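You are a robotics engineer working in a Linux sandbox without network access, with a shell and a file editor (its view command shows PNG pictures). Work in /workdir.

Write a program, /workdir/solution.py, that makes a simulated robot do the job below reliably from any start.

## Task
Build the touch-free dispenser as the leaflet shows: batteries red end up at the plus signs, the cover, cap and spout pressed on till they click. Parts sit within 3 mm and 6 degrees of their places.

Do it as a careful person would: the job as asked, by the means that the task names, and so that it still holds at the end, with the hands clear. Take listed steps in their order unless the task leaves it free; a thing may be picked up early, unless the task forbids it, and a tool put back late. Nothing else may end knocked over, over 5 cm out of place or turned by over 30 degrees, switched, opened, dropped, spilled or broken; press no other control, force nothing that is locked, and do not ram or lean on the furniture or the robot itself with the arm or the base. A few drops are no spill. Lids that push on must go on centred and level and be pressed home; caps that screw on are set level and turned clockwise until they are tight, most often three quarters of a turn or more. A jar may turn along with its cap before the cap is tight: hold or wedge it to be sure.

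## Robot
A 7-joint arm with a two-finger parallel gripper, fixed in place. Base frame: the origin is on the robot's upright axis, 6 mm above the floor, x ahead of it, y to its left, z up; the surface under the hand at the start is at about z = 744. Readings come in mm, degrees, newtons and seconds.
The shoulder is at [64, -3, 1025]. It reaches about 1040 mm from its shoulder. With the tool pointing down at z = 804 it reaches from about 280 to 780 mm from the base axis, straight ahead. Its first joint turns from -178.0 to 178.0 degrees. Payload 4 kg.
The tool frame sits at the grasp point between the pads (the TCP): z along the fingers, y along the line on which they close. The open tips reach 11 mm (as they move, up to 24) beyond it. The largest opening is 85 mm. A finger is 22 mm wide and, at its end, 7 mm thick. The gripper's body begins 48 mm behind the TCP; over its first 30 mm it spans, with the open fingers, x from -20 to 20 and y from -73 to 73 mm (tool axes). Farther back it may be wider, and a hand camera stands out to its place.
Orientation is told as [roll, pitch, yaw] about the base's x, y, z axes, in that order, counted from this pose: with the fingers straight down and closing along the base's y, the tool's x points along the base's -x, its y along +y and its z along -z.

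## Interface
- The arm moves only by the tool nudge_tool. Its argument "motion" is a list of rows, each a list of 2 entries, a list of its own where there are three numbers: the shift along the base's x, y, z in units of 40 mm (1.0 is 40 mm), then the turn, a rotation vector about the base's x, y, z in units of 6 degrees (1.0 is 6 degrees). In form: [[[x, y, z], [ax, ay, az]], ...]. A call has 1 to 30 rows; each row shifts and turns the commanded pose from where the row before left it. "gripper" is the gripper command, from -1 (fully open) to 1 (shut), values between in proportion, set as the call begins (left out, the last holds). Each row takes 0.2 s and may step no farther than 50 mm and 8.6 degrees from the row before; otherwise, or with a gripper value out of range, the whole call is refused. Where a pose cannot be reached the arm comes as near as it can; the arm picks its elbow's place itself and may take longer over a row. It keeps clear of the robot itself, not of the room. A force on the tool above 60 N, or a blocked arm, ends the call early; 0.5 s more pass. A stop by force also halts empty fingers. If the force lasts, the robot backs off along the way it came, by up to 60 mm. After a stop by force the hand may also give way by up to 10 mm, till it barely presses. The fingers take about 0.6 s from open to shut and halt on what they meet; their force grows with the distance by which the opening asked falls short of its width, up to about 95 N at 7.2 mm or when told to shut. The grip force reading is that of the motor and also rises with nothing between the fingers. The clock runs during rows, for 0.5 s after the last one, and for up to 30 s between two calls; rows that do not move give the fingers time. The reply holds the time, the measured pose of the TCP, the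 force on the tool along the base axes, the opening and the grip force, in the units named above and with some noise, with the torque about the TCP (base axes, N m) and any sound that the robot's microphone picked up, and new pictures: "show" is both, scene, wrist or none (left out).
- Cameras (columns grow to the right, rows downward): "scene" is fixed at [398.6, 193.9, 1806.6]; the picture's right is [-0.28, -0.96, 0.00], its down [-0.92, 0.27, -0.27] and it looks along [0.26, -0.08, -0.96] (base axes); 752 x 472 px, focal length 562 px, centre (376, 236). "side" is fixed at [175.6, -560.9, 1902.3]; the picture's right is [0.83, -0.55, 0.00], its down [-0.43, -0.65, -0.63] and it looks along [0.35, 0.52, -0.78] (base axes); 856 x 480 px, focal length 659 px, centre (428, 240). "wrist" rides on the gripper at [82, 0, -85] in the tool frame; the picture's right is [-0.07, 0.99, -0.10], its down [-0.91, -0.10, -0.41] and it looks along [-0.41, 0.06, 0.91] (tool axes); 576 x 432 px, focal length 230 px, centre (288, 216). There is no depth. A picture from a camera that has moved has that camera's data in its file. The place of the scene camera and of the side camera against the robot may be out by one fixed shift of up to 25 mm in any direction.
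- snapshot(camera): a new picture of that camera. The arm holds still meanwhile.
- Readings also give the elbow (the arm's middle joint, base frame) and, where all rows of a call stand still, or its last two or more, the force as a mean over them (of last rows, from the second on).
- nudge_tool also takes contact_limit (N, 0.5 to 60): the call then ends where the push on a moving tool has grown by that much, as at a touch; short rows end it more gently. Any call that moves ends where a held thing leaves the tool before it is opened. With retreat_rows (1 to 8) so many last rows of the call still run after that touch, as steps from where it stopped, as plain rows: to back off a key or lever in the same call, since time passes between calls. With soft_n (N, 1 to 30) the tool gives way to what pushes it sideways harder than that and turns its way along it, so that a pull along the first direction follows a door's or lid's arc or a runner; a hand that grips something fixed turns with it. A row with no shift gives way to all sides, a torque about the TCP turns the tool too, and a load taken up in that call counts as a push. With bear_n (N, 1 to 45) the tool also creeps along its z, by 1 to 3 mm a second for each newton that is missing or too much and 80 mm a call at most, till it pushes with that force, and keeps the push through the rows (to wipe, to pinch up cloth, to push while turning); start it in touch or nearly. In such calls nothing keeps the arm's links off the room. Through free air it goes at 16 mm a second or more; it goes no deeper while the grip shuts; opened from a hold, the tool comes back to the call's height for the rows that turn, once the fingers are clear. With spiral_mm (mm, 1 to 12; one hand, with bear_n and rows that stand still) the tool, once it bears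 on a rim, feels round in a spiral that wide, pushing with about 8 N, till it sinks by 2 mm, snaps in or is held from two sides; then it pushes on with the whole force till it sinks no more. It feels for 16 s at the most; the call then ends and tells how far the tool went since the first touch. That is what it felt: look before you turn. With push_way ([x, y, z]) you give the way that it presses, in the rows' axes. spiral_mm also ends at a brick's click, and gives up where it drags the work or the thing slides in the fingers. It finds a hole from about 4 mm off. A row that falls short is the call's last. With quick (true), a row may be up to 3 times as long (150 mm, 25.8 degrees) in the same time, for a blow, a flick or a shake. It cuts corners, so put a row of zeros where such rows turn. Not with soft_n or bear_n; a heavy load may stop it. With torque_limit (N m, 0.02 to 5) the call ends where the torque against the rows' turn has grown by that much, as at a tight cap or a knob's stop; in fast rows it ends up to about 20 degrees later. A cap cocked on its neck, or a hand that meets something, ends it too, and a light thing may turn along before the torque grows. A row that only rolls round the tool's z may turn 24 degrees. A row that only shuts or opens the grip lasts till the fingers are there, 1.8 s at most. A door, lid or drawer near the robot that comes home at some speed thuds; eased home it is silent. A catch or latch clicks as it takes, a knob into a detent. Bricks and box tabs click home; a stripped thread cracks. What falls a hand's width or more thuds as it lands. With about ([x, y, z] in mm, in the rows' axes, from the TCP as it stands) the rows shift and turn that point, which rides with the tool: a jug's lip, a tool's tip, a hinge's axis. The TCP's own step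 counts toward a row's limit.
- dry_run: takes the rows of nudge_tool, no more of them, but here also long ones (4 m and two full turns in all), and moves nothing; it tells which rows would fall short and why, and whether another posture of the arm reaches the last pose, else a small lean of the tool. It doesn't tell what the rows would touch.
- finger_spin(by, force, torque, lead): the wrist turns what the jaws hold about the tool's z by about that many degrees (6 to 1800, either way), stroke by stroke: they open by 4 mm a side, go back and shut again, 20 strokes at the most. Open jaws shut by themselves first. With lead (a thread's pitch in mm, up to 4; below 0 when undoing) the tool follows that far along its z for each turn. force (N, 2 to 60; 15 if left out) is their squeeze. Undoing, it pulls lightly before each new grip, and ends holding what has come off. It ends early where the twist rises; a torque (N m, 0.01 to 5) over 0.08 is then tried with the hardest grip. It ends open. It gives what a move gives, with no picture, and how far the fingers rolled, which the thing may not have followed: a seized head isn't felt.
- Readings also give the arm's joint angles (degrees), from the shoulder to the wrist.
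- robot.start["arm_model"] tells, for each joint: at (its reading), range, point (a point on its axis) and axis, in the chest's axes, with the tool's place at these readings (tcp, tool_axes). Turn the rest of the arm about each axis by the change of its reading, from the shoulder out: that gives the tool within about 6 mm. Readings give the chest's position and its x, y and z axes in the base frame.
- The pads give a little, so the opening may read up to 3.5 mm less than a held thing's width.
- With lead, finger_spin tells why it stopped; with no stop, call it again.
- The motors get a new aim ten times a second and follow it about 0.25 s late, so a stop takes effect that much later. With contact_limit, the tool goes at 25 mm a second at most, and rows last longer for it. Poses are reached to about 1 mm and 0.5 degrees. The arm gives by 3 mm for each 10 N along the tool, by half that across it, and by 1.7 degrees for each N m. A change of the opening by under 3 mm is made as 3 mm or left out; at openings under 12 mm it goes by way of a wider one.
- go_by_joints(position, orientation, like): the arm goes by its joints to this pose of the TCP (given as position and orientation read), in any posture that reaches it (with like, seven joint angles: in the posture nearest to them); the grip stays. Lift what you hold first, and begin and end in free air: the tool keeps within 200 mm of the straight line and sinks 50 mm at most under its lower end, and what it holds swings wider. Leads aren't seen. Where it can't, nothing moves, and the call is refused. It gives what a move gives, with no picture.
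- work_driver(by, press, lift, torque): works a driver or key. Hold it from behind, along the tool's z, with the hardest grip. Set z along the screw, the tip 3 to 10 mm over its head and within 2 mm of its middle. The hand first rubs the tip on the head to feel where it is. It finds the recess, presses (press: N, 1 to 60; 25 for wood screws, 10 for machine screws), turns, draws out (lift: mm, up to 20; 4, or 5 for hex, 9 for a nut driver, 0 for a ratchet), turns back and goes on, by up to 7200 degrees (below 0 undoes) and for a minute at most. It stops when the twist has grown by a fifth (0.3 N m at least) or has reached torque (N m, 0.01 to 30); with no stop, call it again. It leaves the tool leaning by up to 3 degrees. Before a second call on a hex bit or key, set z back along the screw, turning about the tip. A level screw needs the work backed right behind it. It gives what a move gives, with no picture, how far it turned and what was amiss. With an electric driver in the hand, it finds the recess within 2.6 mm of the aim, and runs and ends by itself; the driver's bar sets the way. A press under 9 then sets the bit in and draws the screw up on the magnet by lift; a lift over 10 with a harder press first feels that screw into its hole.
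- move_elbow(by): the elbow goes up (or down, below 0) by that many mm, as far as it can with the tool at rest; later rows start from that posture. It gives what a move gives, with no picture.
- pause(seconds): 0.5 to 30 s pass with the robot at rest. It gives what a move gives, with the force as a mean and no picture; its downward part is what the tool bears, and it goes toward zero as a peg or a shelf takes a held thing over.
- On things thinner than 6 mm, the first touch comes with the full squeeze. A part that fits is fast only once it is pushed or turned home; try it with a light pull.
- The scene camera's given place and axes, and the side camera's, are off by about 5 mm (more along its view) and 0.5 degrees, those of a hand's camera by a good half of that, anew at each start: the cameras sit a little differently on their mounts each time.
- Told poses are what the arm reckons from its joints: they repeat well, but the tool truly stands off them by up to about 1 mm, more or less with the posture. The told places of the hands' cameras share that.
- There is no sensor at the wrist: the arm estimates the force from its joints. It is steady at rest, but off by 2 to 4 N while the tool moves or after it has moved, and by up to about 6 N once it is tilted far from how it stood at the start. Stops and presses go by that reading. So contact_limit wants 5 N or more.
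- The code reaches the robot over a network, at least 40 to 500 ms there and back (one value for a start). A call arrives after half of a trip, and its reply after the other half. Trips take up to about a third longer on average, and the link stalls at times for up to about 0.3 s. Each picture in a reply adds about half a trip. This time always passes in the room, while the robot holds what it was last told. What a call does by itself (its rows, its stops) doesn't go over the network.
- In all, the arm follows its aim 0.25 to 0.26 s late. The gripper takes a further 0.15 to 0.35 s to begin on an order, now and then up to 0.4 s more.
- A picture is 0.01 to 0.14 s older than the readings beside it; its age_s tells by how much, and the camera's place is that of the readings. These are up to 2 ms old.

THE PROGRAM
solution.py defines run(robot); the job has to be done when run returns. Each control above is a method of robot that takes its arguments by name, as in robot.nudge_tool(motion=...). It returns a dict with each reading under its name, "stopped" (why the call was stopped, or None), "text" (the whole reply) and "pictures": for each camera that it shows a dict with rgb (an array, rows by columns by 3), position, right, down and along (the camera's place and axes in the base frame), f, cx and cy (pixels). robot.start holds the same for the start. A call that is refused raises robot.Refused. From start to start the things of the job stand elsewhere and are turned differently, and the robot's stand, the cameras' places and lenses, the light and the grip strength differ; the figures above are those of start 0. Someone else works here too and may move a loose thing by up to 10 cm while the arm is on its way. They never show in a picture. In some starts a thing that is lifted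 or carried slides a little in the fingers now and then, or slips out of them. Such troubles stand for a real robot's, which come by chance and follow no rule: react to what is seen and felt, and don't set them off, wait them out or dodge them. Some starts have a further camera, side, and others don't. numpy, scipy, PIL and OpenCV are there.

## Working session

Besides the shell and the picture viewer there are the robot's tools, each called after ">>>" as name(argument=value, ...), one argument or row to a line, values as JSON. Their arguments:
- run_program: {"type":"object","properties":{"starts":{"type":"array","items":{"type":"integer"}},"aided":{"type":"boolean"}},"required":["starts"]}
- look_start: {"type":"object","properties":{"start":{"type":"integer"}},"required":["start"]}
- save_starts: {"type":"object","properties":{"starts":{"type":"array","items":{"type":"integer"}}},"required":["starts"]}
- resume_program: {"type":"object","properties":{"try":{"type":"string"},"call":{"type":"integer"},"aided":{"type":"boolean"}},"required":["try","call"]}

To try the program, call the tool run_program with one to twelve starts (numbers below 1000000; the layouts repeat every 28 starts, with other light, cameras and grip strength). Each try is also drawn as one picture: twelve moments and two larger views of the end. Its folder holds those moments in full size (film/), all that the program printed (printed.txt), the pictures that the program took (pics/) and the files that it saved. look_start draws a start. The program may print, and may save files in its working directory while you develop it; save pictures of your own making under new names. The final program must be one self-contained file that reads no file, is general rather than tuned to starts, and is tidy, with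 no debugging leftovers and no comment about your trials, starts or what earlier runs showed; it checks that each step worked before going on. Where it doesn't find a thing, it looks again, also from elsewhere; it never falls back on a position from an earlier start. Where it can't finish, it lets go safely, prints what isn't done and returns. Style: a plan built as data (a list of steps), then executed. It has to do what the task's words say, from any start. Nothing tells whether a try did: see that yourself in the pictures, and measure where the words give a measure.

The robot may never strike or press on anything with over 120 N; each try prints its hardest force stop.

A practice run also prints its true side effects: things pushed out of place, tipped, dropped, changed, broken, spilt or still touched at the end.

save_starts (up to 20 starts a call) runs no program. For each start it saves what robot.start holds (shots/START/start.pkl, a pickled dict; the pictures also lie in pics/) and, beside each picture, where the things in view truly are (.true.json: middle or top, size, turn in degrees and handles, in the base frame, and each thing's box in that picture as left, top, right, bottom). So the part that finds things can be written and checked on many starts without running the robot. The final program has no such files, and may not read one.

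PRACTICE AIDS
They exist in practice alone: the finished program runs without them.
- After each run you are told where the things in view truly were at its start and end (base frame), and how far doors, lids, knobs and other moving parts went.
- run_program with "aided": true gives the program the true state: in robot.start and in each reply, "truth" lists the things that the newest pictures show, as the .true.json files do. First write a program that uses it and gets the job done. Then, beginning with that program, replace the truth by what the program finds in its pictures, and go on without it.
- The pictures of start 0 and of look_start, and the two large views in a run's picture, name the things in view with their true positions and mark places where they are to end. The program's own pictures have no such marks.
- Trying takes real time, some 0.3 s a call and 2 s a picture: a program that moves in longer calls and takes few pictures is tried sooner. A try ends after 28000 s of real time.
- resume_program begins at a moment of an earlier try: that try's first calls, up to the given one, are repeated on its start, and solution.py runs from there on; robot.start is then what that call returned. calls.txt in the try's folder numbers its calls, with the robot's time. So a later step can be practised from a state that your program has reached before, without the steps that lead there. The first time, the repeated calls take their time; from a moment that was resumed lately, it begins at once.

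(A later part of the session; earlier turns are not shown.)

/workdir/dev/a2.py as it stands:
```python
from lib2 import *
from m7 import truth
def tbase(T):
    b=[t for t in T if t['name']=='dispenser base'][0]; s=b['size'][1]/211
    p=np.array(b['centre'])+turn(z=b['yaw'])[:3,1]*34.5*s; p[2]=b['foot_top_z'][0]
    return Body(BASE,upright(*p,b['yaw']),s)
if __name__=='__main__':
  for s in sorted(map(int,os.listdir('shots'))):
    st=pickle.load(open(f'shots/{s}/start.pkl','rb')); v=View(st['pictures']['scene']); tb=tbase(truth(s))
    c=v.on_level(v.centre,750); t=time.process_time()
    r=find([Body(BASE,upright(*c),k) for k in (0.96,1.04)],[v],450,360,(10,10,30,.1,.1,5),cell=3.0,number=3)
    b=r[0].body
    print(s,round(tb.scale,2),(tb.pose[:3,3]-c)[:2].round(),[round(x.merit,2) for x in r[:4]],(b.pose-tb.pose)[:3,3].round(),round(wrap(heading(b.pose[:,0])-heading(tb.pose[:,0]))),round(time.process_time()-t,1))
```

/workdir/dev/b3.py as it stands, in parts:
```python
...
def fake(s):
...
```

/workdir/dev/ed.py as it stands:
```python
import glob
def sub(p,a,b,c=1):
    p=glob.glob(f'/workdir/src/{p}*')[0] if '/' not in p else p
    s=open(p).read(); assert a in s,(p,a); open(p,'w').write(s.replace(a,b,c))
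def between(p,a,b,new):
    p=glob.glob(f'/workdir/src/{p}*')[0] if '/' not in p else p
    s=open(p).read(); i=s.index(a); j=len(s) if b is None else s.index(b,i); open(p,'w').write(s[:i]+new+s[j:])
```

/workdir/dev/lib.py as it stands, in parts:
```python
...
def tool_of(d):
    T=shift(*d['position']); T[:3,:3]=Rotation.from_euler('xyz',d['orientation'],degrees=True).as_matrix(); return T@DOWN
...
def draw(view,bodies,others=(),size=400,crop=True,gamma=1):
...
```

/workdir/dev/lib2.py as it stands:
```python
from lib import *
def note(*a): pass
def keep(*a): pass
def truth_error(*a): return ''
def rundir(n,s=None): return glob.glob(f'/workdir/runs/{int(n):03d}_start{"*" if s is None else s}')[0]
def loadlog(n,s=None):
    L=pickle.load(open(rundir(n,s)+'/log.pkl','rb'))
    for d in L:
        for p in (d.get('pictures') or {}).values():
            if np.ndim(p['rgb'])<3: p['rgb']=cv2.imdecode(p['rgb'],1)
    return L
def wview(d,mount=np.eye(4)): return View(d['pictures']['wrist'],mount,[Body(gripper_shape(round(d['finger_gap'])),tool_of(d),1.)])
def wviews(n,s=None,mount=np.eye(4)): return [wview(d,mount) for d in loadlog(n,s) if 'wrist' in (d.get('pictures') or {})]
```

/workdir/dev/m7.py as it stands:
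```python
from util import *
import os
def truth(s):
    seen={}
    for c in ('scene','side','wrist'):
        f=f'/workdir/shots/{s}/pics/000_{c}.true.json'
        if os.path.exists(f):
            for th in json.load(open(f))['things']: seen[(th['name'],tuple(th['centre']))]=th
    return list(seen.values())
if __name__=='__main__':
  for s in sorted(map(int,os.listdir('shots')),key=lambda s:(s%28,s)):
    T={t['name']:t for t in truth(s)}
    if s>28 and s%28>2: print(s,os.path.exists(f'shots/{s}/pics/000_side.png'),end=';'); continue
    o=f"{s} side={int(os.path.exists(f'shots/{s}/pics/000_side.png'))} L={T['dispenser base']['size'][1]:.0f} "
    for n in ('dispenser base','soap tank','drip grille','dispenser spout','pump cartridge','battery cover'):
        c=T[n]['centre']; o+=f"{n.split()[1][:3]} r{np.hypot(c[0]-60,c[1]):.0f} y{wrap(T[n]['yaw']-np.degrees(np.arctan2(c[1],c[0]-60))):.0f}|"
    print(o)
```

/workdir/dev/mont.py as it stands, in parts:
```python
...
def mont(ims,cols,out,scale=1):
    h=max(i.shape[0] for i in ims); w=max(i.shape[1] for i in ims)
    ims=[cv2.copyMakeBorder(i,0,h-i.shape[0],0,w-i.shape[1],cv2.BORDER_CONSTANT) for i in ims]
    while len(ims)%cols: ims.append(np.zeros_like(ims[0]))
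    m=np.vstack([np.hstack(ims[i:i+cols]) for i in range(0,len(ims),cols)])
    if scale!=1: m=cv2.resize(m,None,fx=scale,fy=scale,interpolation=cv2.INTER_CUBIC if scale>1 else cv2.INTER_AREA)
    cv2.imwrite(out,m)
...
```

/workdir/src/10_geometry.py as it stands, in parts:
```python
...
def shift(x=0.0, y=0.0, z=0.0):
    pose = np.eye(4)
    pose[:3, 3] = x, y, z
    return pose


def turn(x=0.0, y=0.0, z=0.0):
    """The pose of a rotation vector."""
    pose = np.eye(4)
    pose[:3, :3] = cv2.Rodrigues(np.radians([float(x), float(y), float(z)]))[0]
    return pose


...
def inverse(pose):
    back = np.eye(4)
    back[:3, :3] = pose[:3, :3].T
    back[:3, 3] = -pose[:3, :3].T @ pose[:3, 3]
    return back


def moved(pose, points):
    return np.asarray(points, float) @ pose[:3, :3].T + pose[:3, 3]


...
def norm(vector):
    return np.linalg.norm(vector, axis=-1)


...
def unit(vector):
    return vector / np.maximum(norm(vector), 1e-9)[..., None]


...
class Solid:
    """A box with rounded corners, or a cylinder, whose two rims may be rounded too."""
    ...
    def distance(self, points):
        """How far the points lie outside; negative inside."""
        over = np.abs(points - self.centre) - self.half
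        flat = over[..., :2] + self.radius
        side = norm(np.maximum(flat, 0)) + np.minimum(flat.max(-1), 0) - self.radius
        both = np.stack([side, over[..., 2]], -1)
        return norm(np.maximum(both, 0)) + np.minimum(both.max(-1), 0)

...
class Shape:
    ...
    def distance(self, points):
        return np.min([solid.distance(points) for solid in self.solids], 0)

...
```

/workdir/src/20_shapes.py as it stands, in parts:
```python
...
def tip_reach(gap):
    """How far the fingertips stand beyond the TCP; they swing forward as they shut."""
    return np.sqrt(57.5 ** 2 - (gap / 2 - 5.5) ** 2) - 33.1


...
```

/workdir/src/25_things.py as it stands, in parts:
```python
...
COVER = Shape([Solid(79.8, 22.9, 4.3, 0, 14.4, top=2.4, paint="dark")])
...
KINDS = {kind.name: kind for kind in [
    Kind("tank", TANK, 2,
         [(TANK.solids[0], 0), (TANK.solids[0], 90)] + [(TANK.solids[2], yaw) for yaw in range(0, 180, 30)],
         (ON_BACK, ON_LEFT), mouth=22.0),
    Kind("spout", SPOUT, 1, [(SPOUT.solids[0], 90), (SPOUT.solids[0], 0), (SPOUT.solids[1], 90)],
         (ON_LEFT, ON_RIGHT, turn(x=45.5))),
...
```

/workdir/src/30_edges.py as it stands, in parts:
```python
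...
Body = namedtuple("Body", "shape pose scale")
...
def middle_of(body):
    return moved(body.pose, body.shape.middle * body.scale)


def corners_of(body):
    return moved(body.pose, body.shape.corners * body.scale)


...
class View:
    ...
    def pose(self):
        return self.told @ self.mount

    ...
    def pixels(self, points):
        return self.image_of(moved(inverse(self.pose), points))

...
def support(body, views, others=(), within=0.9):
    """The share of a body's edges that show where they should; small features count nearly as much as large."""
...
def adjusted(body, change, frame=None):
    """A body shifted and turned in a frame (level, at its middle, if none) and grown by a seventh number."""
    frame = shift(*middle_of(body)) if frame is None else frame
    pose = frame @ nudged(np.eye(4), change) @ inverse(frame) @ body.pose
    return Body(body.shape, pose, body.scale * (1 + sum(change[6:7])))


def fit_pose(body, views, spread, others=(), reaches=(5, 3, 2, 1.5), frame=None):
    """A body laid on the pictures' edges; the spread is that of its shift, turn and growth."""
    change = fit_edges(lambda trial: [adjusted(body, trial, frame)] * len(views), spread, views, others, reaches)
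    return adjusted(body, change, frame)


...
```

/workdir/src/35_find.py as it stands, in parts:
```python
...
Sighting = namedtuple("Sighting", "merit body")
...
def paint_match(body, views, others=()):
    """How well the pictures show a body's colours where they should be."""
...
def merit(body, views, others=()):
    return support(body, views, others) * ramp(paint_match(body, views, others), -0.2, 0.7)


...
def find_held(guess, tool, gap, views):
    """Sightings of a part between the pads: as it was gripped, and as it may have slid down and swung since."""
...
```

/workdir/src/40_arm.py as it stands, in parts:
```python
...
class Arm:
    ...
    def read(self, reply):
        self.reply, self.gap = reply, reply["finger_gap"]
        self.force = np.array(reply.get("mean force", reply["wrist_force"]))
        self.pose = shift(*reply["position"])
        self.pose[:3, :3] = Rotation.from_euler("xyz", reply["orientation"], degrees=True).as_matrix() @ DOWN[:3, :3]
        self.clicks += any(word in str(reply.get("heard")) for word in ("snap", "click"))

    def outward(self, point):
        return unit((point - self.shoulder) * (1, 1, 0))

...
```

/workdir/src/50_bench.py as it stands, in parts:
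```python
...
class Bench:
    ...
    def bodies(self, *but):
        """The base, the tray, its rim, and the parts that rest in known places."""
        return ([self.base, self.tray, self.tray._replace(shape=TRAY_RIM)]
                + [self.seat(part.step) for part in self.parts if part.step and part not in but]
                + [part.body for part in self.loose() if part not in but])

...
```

View /workdir/v/kv.png

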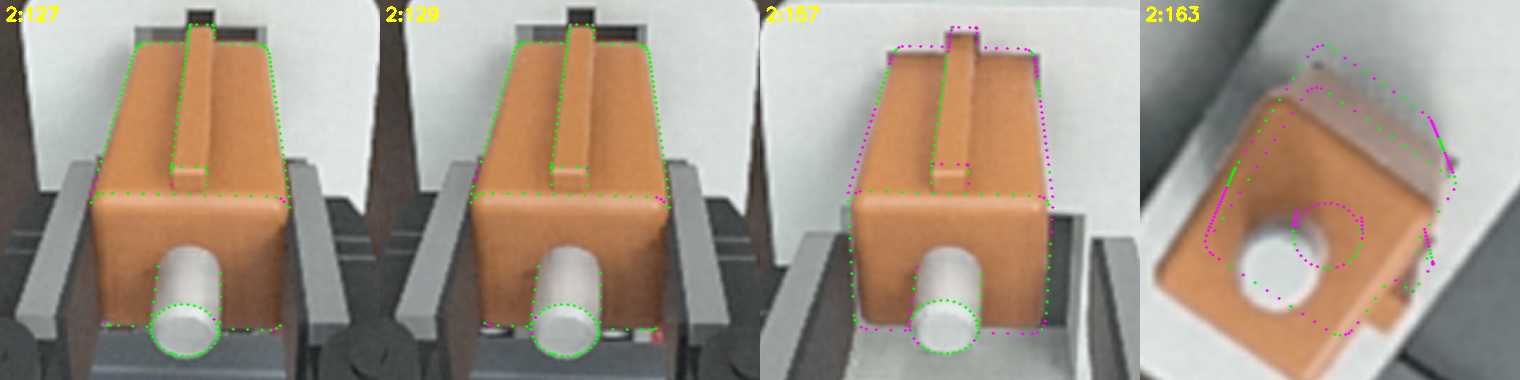

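```bash
cd /workdir && export OMP_NUM_THREADS=1 PYTHONPATH=$PYTHONPATH:dev; python - <<'E'
from ed import *
between('35','def find_held',None,'''def find_held(guess, tool, gap, views):
    """A part between the pads. It is taken to have slid down, or to have swung too, only on clear evidence."""
    skin = moved(inverse(tool) @ guess.pose, np.vstack([solid.skin for solid in guess.shape.solids]) * guess.scale)
    contact = skin[np.argsort(Solid(22, gap, 0, -15, tip_reach(gap)).distance(skin).clip(0) - abs(skin[:, 1]))[:12]]
    down = unit(np.cross(tool[:3, 1], np.cross((0, 0, -1), tool[:3, 1])))
    pads = shift(*moved(tool, contact.mean(0) * (1, 0, 1)))
    pads[:3, :3] = np.c_[np.cross(tool[:3, 1], down), tool[:3, 1], down]
    firm = fit_pose(guess, views, (0.2, 0.3, 0.5, 0.3, 0.3, 0.5), reaches=(2, 1.5), frame=pads)
    best = Sighting(merit(firm, views), firm)
    for swing, slide in itertools.product((0, -6, 6, -14, 14), range(0, 22, 3)):
        doubt = 0.45 if swing else 0.1
        if best.merit < 1 - doubt:
            body = fit_pose(adjusted(guess, (0, 0, slide, 0, swing, 0), pads), views,
                            (0.2, 0.3, 2, 0.3, 3 if swing else 0.3, 0.5), reaches=(4, 2.5, 1.5), frame=pads)
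            best = max(best, Sighting(merit(body, views) - doubt, body), key=lambda sighting: sighting.merit)
    return best
''')
E
cat > dev/c11.py <<'E'
from lib2 import *
import re
rng=np.random.default_rng(0); part=int(sys.argv[1])
for n,s in [(n,s) for n,S in ((13,(0,15)),(16,(1,2,5,8,13,15,21,23))) for s in S][part::2]:
    L=loadlog(n,s); K=pickle.load(open(rundir(n,s)+'/kept.pkl','rb')); N=open(rundir(n,s)+'/notes.txt').read().split('\n')
    first=[l for a,l in zip(N,N[1:]) if ' grip ' in a and re.match(r'\d+: (held|SLID)',l)]
    for l in first:
        i=int(l.split(':')[0]); _,name,pose,k,m=[x for x in K if x[0]==i][0]; name=name[0]
        t,r=[np.array(x.split(),float) for x in re.findall(r' \[(.*?)\]',l)[:2]]; tool=tool_of(L[i]); pads=tool@shift(z=15)
        guess=Body(KINDS[name].shape,pads@inverse(shift(*t)@turn(*r))@inverse(pads)@pose,k); v=[wview(L[i],m)]
        a=find_held(guess,tool,L[i]['finger_gap'],v)
        sl=rng.uniform(2,10); g2=guess._replace(pose=shift(z=sl)@guess.pose); c=find_held(g2,tool,L[i]['finger_gap'],v)
        low=corners_of(guess)[:,2]<corners_of(guess)[:,2].min()+3
        e=lambda x:(corners_of(x.body)-corners_of(guess))[low].mean(0)
        print(n,s,i,name+'v'*int(pose[2,2]<0),*np.round([a.merit,norm(e(a)[:2]),e(a)[2],sl,c.merit,norm(e(c)[:2]),e(c)[2]],2),flush=True)
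E
cat > dev/c12.py <<'E'
import numpy as np
R=[l.split() for f in ('v/o1.txt','v/o2.txt') for l in open(f)]
for k in sorted({r[3] for r in R}):
    A=np.array([r[4:] for r in R if r[3]==k],float); p=lambda c,q:np.percentile(c,q).round(2)
    print(k,len(A),'firm',p(A[:,0],[0,50]),'xy',p(A[:,1],[50,100]),'z',p(A[:,2],[0,50,100]),'| slid',p(A[:,4],[0,50]),'xy',p(A[:,5],[50,100]),'z',p(A[:,6],[0,50,100]))
for r in R:
    a=np.array(r[4:],float)
    if max(a[1],a[5])>1.3 or max(abs(a[2]),abs(a[6]))>2: print(*r)
E
time (python dev/c11.py 0 > v/o1.txt & python dev/c11.py 1 > v/o2.txt; wait); python dev/c12.py
```

```text
battery 21 firm [0.51 0.8 ] xy [0.23 0.59] z [-0.72  0.05  0.75] | slid [0.48 0.71] xy [0.25 0.8 ] z [-0.93  0.23  1.4 ]
batteryv 23 firm [0.32 0.66] xy [0.3  0.74] z [-0.51  0.02  2.08] | slid [0.29 0.62] xy [0.32 0.85] z [-4.51  0.56  3.54]
cap 6 firm [0.81 0.84] xy [0.18 0.4 ] z [-0.68 -0.14  0.07] | slid [0.73 0.76] xy [0.22 0.42] z [-0.83 -0.28  0.03]
cover 8 firm [0.55 0.77] xy [0.2  0.43] z [-0.27  0.26  1.65] | slid [0.56 0.67] xy [0.18 0.46] z [-0.42  0.42  1.63]
grille 9 firm [0.62 0.82] xy [0.16 0.58] z [-3.48 -0.17  0.42] | slid [0.52 0.75] xy [0.2  0.58] z [-3.5  -0.28  0.62]
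pump 8 firm [0.61 0.69] xy [0.22 0.59] z [-4.33 -0.2   0.35] | slid [0.58 0.66] xy [0.24 0.43] z [-4.37 -1.38  0.98]
spout 6 firm [0.72 0.74] xy [0.18 0.37] z [-2.12 -0.26 -0.24] | slid [0.67 0.69] xy [0.18 0.46] z [-2.14 -0.42 -0.27]
strainer 7 firm [0.8  0.85] xy [0.2  0.62] z [-0.5  -0.28 -0.06] | slid [0.71 0.76] xy [0.21 0.66] z [-0.65 -0.46 -0.05]
tank 7 firm [0.5  0.76] xy [0.64 1.03] z [-15.24  -0.58   0.13] | slid [0.51 0.68] xy [0.84 1.04] z [-15.18  -0.89   0.12]
13 0 188 tank 0.74 0.63 -1.04 7.84 0.7 0.84 -2.42
16 1 87 batteryv 0.61 0.6 2.08 7.84 0.61 0.61 2.2
16 1 186 grille 0.88 0.28 -3.48 6.33 0.88 0.31 -3.5
16 1 261 tank 0.69 1.03 -15.24 5.38 0.65 1.04 -15.18
16 21 111 batteryv 0.69 0.25 -0.27 6.75 0.67 0.11 -4.51
16 21 161 pump 0.68 0.12 -4.33 5.13 0.68 0.11 -4.37
13 15 50 batteryv 0.39 0.34 -0.22 4.16 0.33 0.3 3.54
13 15 138 pump 0.61 0.59 -3.4 9.3 0.62 0.23 -1.34
13 15 263 spout 0.72 0.14 -2.12 8.53 0.73 0.13 -2.14
16 15 271 pump 0.66 0.37 -3.25 4.48 0.62 0.31 -2.79
real	0m27.290s
user	0m45.923s
sys	0m0.510s
```

```bash
cd /workdir && export OMP_NUM_THREADS=1 PYTHONPATH=$PYTHONPATH:dev; cat > dev/c13.py <<'E'
from lib2 import *
import re
want=sys.argv[1]; ims=[]
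for n,s in [(n,s) for n,S in ((13,(0,15)),(16,(1,2,5,8,13,15,21,23))) for s in S]:
    L=loadlog(n,s); K=pickle.load(open(rundir(n,s)+'/kept.pkl','rb')); N=open(rundir(n,s)+'/notes.txt').read().split('\n')
    first=[l for a,l in zip(N,N[1:]) if ' grip ' in a and re.match(r'\d+: (held|SLID)',l)]
    for l in first:
        i=int(l.split(':')[0]); _,name,pose,k,m=[x for x in K if x[0]==i][0]; name=name[0]
        if name!=want: continue
        t,r=[np.array(x.split(),float) for x in re.findall(r' \[(.*?)\]',l)[:2]]; tool=tool_of(L[i]); pads=tool@shift(z=15)
        guess=Body(KINDS[name].shape,pads@inverse(shift(*t)@turn(*r))@inverse(pads)@pose,k); v=wview(L[i],m)
        im=draw(v,[guess],size=380,crop=8,gamma=.7); cv2.putText(im,f'{s}:{i} {support(guess,[v]):.2f} {paint_match(guess,[v]):.2f}',(5,20),0,.6,(0,255,255),2); ims.append(im)
mont(ims[:8],4,'v/kv.png')
E
python dev/c13.py pump
```

```text
(no output)
```

View /workdir/v/kv.png

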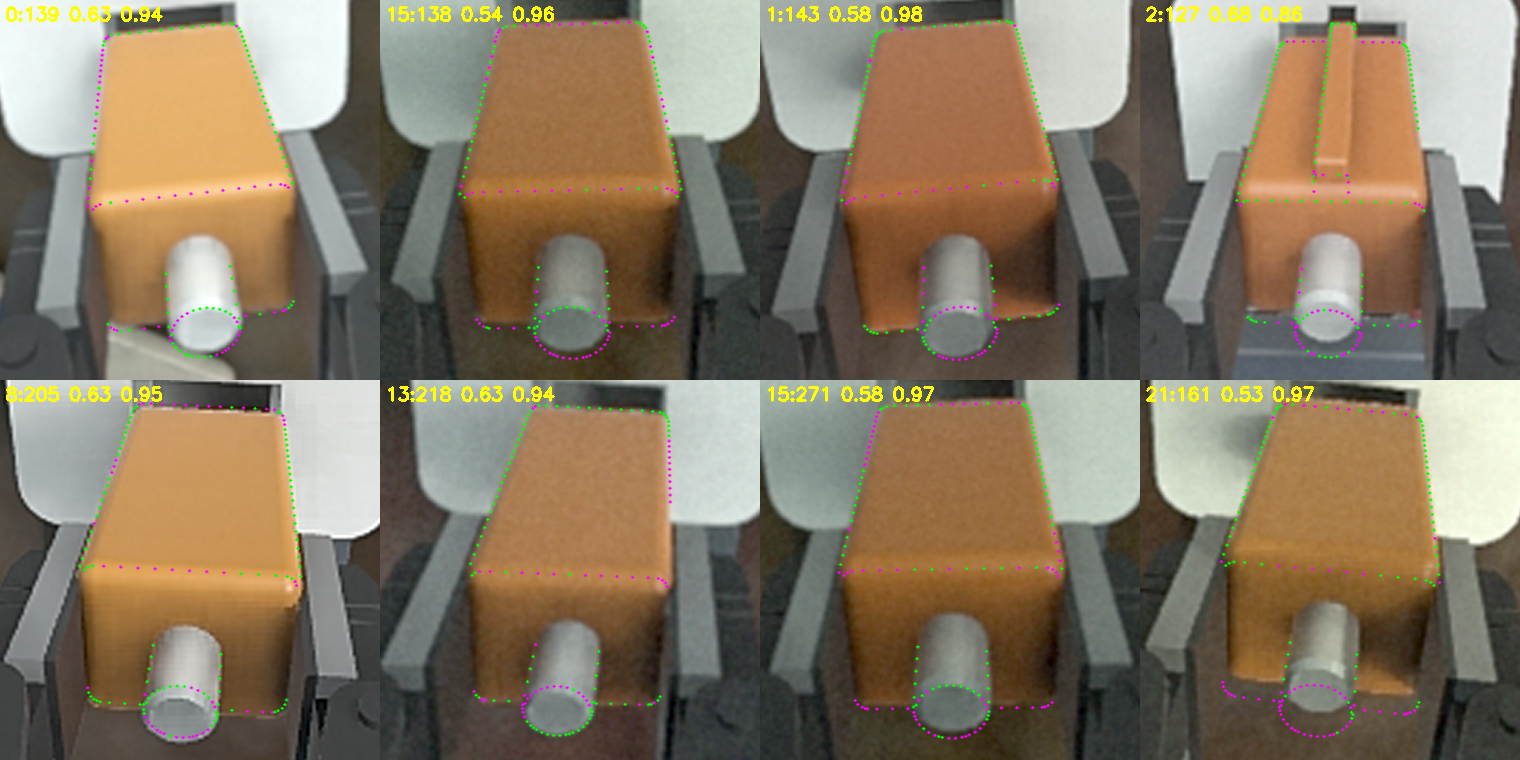

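```bash
cd /workdir && python - <<'E'
import pickle,glob
for f in sorted(glob.glob('runs/01[3-6]*/log.pkl')):
    L=pickle.load(open(f,'rb')); n=0
    for i,d in enumerate(L):
        if 'call' in d and 'spiral_mm' in d['call'][1]:
            n+=1
            if n>2: continue
            ks=[k for k in d if k not in L[i-1]]
            print(f[5:-8],i,'dt %.1f'%(d['t']-L[i-1]['t']),[round(a-b,1) for a,b in zip(d['position'],L[i-1]['position'])],{k:d[k] for k in ks if k!='mean force'})
print(d.keys()); 
L=pickle.load(open('runs/016_start2/log.pkl','rb')); print(L[136]['text'])
E
```

```text
016_start2 136 dt 17.2 [-2.3, -0.1, -3.2] {'the tool went since the first touch': [-2.6, 0.0, -3.2]}
016_start21 86 dt 6.0 [-1.9, -0.3, -41.8] {'the tool went since the first touch': [-2.1, -0.4, -41.9], 'stopped in row 2': 'it sank and bears again, or is held from two sides; the commanded pose is now the measured one'}
016_start21 170 dt 17.1 [0.7, -0.4, -2.2] {'the tool went since the first touch': [1.0, -0.3, -2.2]}
016_start23 93 dt 5.2 [-1.9, 0.6, -8.2] {'the tool went since the first touch': [-1.8, 0.2, -8.4], 'stopped in row 2': 'it sank and bears again, or is held from two sides; the commanded pose is now the measured one'}
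016_start5 95 dt 7.6 [-3.1, 0.7, -38.0] {'the tool went since the first touch': [-3.0, 1.1, -37.9], 'stopped in row 2': 'it sank and bears again, or is held from two sides; the commanded pose is now the measured one'}
016_start8 354 dt 17.5 [-0.4, 1.2, -0.5] {'the tool went since the first touch': [-0.3, 2.2, -0.2]}
016_start8 364 dt 17.5 [0.0, 2.4, -0.2] {'the tool went since the first touch': [-0.3, 2.7, -0.2]}
dict_keys(['stopped', 'text', 't', 'position', 'orientation', 'wrist_force', 'ft_torque', 'finger_gap', 'gripper_force', 'joint angles', 'elbow', "joints allow a turn about the tool's z of", 'chest position', 'chest axes', 'truth', 'pictures', 'call'])
t: 309.1
position: [659.6, -5.6, 862.5]
orientation: [-1.1, 3.3, 135.6]
wrist_force: [6.1, -1.6, 5.8]
mean force: [-2.13, -0.71, 7.5]
ft_torque: [0.1, -0.22, -0.04]
finger_gap: 31.2
gripper_force: 47.1
joint angles: [5.6, 46.2, 10.6, 71.6, -7.1, 59.7, -39.3]
elbow: [364.0, 24.0, 1315.0]
joints allow a turn about the tool's z of: [160.0, -250.0]
the tool went since the first touch: [-2.6, 0.0, -3.2]
chest position: [0.1, -0.1, 1025.0]
chest axes: [[1.0, 0.0, 0.0], [0.0, 1.0, 0.0], [0.0, 0.0, 1.0]]
```

```bash
cd /workdir && python - <<'E'
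import pickle,numpy as np
np.set_printoptions(precision=1,suppress=True,linewidth=150)
def show(s,a,b,st=1):
    L=pickle.load(open(f'runs/016_start{s}/log.pkl','rb')); aim=np.zeros(3); p0=np.array(L[a]['position']); print(s,p0)
    for i in range(a,b):
        d=L[i]
        if i>a: aim+=40*np.array([r[0] for r in d['call'][1]['motion']]).sum(0)
        if (i-a)%st==0: print(i,aim,d['position']-p0,d['orientation'][:2],d['wrist_force'],d['ft_torque'][:2],d['finger_gap'])
show(21,192,216)
show(1,118,127)
E
```

```text
21 [687.   15.1 912.6]
192 [0. 0. 0.] [0. 0. 0.] [0.0, 0.0] [-0.4, 0.5, 1.0] [-0.11, -0.07] 0.0
193 [ 0.  0. -3.] [0. 0. 0.] [-0.2, 0.0] [-1.0, 0.5, 4.8] [-0.1, -0.03] 0.0
194 [ 0.  0. -6.] [ 0.   0.  -0.1] [-0.3, -0.1] [-2.5, 0.5, 9.0] [-0.11, -0.01] 0.0
195 [-0.1  0.  -9. ] [ 0.   0.  -0.1] [-0.4, -0.1] [-3.9, 0.6, 13.0] [-0.11, 0.02] 0.0
196 [ -0.5   0.  -12. ] [ 0.4 -0.1 -0.2] [-0.6, 0.0] [-3.2, 0.1, 16.8] [-0.11, 0.02] 0.0
197 [ -0.8  -0.  -15. ] [ 1.3  0.4 -0.5] [-0.8, -0.1] [-2.8, 0.9, 20.7] [-0.06, 0.07] 0.0
198 [ -1.   0. -18.] [ 2.   0.4 -0.7] [-1.0, 0.0] [-2.8, 0.5, 24.0] [-0.11, 0.02] 0.0
199 [ -1.1   0.  -21. ] [ 2.4  0.2 -1.1] [-1.2, -0.1] [-1.7, 0.8, 27.7] [-0.11, 0.03] 0.0
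200 [ -1.1   0.  -24. ] [ 3.2  0.4 -1.2] [-1.4, -0.1] [-1.4, 0.9, 29.5] [-0.13, 0.06] 0.0
201 [ -1.1   0.  -27. ] [ 3.5  0.5 -1.3] [-1.6, -0.1] [-1.6, 1.0, 33.3] [-0.14, 0.06] 0.0
202 [ -1.1   0.  -30. ] [ 5.7  0.4 -2.2] [-1.9, -0.1] [0.0, 0.9, 36.2] [-0.02, -0.08] 0.0
203 [ -1.1   0.  -33. ] [ 6.1 -0.2 -5.9] [-2.0, 0.0] [1.2, -0.5, 34.2] [0.07, -0.08] 0.0
204 [ -1.1  -0.  -36. ] [ 6.6  0.3 -8.3] [-2.0, 0.0] [1.5, 0.1, 34.2] [-0.09, -0.13] 0.0
205 [ -1.   -0.1 -39. ] [ 6.2  0.2 -9.9] [-2.0, 0.0] [0.0, 0.0, 37.8] [-0.05, -0.06] 0.0
206 [ -1.   -0.1 -42. ] [  5.4   0.2 -12.4] [-2.0, -0.1] [-1.0, 0.3, 37.8] [-0.09, -0.08] 0.0
207 [ -1.   -0.1 -45. ] [  5.4   0.3 -12.6] [-1.9, -0.1] [-3.9, 0.9, 42.2] [-0.07, 0.0] 0.0
208 [ -1.4  -0.  -48. ] [  4.4   0.8 -17.1] [-1.8, -0.1] [-3.7, 0.7, 39.7] [-0.08, 0.15] 0.0
209 [ -1.8   0.  -51. ] [  4.5   0.8 -18.2] [-1.9, -0.1] [-4.3, 0.5, 42.0] [-0.08, 0.19] 0.0
210 [ -2.2   0.  -54. ] [  3.5   0.6 -25.3] [-1.7, -0.1] [-2.6, -0.1, 37.6] [-0.05, 0.11] 0.0
211 [ -2.4  -0.  -57. ] [  3.4   0.6 -28.1] [-1.8, -0.1] [-3.0, 0.8, 37.7] [-0.09, 0.07] 0.0
212 [ -2.6  -0.  -60. ] [  3.3   0.6 -28.6] [-1.8, -0.1] [-3.9, 0.8, 40.9] [-0.13, 0.15] 0.0
213 [ -3.   0. -63.] [  3.3   0.6 -28.6] [-1.9, -0.1] [-5.7, 0.8, 45.4] [-0.12, 0.19] 0.0
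214 [ -3.8   0.1 -66. ] [  3.2   0.6 -28.6] [-2.1, -0.1] [-4.5, 0.8, 48.7] [-0.11, 0.18] 0.0
215 [ -4.3   0.1 -69. ] [  3.2   0.6 -28.7] [-2.2, -0.1] [-6.1, 1.2, 52.8] [-0.18, 0.2] 0.0
1 [714.6 -72.2 841.4]
118 [0. 0. 0.] [0. 0. 0.] [-1.1, 0.0] [-0.4, 0.1, 5.4] [0.08, -0.06] 24.1
119 [ 0.  0. -3.] [ 0.4 -0.2 -0.5] [-1.1, 0.1] [-1.9, 0.5, 8.4] [0.03, -0.04] 24.1
120 [-0.  0. -6.] [ 0.4 -0.2 -0.5] [-1.2, 0.1] [-3.5, 0.8, 12.4] [0.03, 0.02] 24.1
121 [-0.3  0.1 -9. ] [ 0.5 -0.2 -0.6] [-1.2, 0.1] [-5.2, 0.9, 16.5] [0.03, 0.1] 24.1
122 [ -1.    0.2 -12. ] [ 0.5 -0.1 -0.7] [-1.0, 0.2] [-5.0, -0.2, 20.1] [0.14, 0.16] 24.1
123 [ -1.6   0.1 -15. ] [ 0.6 -0.1 -0.7] [-1.0, 0.2] [-6.4, 0.0, 23.5] [0.11, 0.25] 24.1
124 [ -2.5   0.1 -18. ] [ 0.5 -0.1 -0.7] [-1.0, 0.2] [-5.2, 0.0, 25.9] [0.13, 0.3] 24.1
125 [ -3.2   0.1 -21. ] [ 0.4 -0.1 -0.9] [-1.3, 0.4] [-5.2, 0.0, 29.3] [0.11, 0.27] 24.1
126 [ -3.8   0.1 -24. ] [-0.2 -0.1 -2.1] [-1.2, 0.4] [-7.0, 1.2, 32.3] [0.0, 0.17] 24.1
```

```bash
cd /workdir && export OMP_NUM_THREADS=1 PYTHONPATH=$PYTHONPATH:dev; cat dev/b1.py | head -30; cat > dev/b5.py <<'E'
from b3 import *
ims=[]
for s in map(int,sys.argv[1:]):
    B=fake(s); be=B.bench; c=middle_of(be.tray)[:2]; im=np.full((500,500,3),255,np.uint8)
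    f=lambda P:np.rint((P[:,:2]-c)*(1.5,-1.5)+250).astype(np.int32)
    for b in be.bodies():
        for so in b.shape.solids: cv2.polylines(im,[cv2.convexHull(f(moved(b.pose,so.corners*b.scale)))],True,(0,0,255) if b.shape is COVER else (0,0,0),1,cv2.LINE_AA)
    cv2.arrowedLine(im,(50,50),tuple(int(x) for x in 50+40*B.arm.outward(middle_of(be.tray))[:2]*(1,-1)),(255,0,0),2)
    cv2.putText(im,f'{s} k={be.scale:.2f} r={norm(c-B.arm.shoulder[:2]):.0f}',(5,490),0,.6,(0,0,0),1); ims.append(im)
mont(ims,3,'v/kv.png')
E
python dev/b5.py 5 11
```

```text
from lib2 import *
from m7 import truth
from a2 import tbase
class R: pass
NAME={'soap tank':'tank','dispenser spout':'spout','pump cartridge':'pump','tank cap':'cap','tank strainer':'strainer','drip grille':'grille','battery cover':'cover','battery':'battery'}
def resting(shape,scale,point,attitude):
    c=moved(attitude,shape.corners*scale); m=moved(attitude,shape.middle*scale)
    return Body(shape,shift(*(np.array(point)-(m[0],m[1],c[:,2].min())))@attitude,scale)
def world(s):
    r=R(); r.start=pickle.load(open(f'shots/{s}/start.pkl','rb')); arm=Arm(r); T=truth(s); b=tbase(T); k=b.scale
    parts=[(KINDS[NAME[t['name']]],resting(KINDS[NAME[t['name']]].shape,k,(*t['centre'][:2],b.pose[2,3]+4*k),turn(z=t['yaw'])@turn(x=180*(t['tilt']>90)))) for t in T if t['name'] in NAME]
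    st=[t for t in T if 'strainer' in t['name']][0]; yaw=[t for t in T if 'spout' in t['name']][0]['yaw']
    tt=[t for t in T if 'parts tray' in t['name']]
    c=tt[0]['centre'] if tt else np.array(st['centre'])-moved(turn(z=yaw),(70.8*k,-102.4*k,0))
    tp=upright(c[0],c[1],b.pose[2,3],yaw)
    return arm,b,[Body(TRAY,tp,k),Body(TRAY_RIM,tp,k)],parts
if __name__=='__main__':
  for s in map(int,sys.argv[1:]):
    arm,b,tray,parts=world(s); k=b.scale; done=[]; o=f'{s}:'; t0=time.process_time()
    for step in plan_for([1,0,1,0]):
        goal=Body(step.kind.shape,b.pose@placed(step.seat,step.seat[:3,3]*k),k)
        c=[i for i,(kd,bd) in enumerate(parts) if kd is step.kind and bd.pose[2,2]*goal.pose[2,2]>0]
        if not c: o+=' miss'; done.append(goal); continue
        body=parts[c[0]][1]
        A=reaches_for(arm,step.kind,body,Room(middle_of(body),b.pose[2,3],[b]+tray+done+[p[1] for p in parts]),28,PICK_PLAY)
        parts.pop(c[0]); done.append(goal)
        B=reaches_for(arm,step.kind,goal,Room(middle_of(goal),b.pose[2,3],[b]+tray+done+[p[1] for p in parts]),step.stroke+10,RELEASE_PLAY)
        G=grips_of(step.kind,k); tot=A.costs+B.costs+G.costs; g=tot.argmin()
        ln=lambda t:angle_between(t[:3,2],(0,0,-1))
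        tipz=moved(B.tools[g],(0,0,tip_reach(G.widths[g])))[2]; top=moved(goal.pose,goal.shape.corners*k)[:,2].max()
```

View /workdir/v/kv.png

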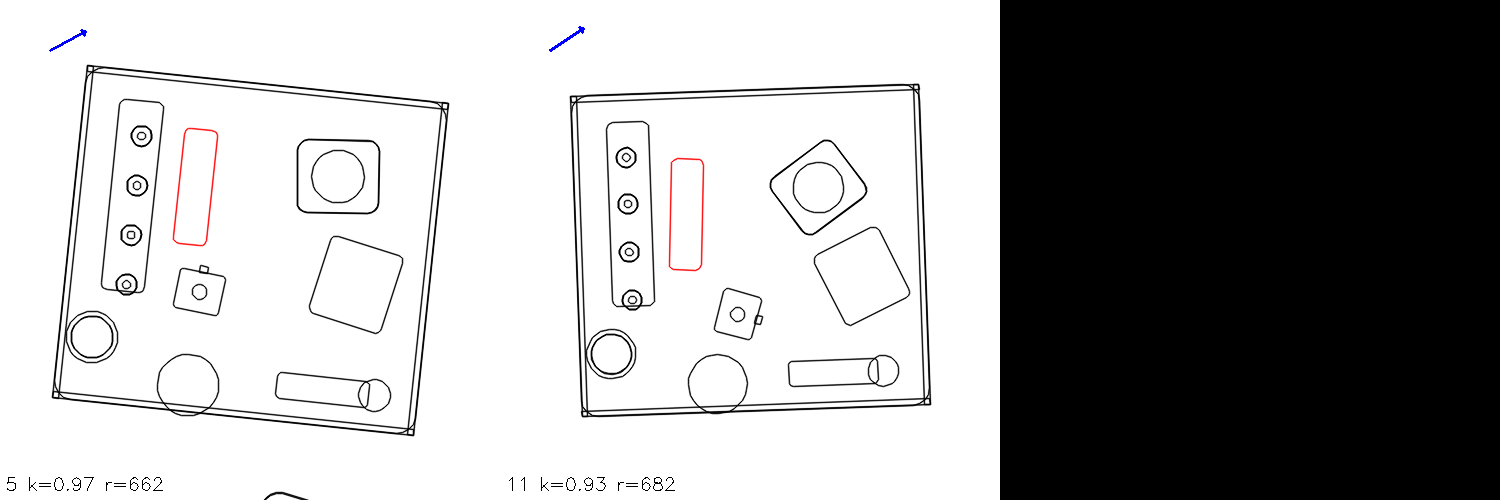

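```bash
cd /workdir && export OMP_NUM_THREADS=1 PYTHONPATH=$PYTHONPATH:dev; python - <<'E'
from lib2 import *
ims=[]
for s,g0 in ((21,34),(13,60)):
    L=loadlog(16,s); c=[(abs(d['finger_gap']-g0),i) for i,d in enumerate(L) if 'wrist' in (d.get('pictures') or {})]; i=min(c)[1]; d=L[i]
    K=pickle.load(open(rundir(16,s)+'/kept.pkl','rb')); v=wview(d,K[0][4]); T=tool_of(d); g=d['finger_gap']; tip=tip_reach(g)
    c=v.pixels(moved(T,(0,0,tip-25))); h=150; k=5; o=c-(h,70)
    im=cv2.warpAffine((255*(v.rgb[...,::-1]/255.)**.5).astype(np.uint8),np.array([[k,0,-k*o[0]],[0,k,-k*o[1]]]),(1500,620),flags=cv2.INTER_CUBIC)
    for side in (1,-1):
        for y,x,col in ((0,11,(0,255,0)),(7,11,(0,255,255)),(13.5,8,(0,0,255))):
            for dz in range(0,44,6):
                p=(v.pixels(moved(T,(x,side*(g/2+y),tip-dz)))-o)*k; cv2.circle(im,tuple(int(q) for q in p),3,col,-1)
    ims.append(im)
cv2.imwrite('v/kv.png',np.vstack(ims))
E
```

```text
(no output)
```

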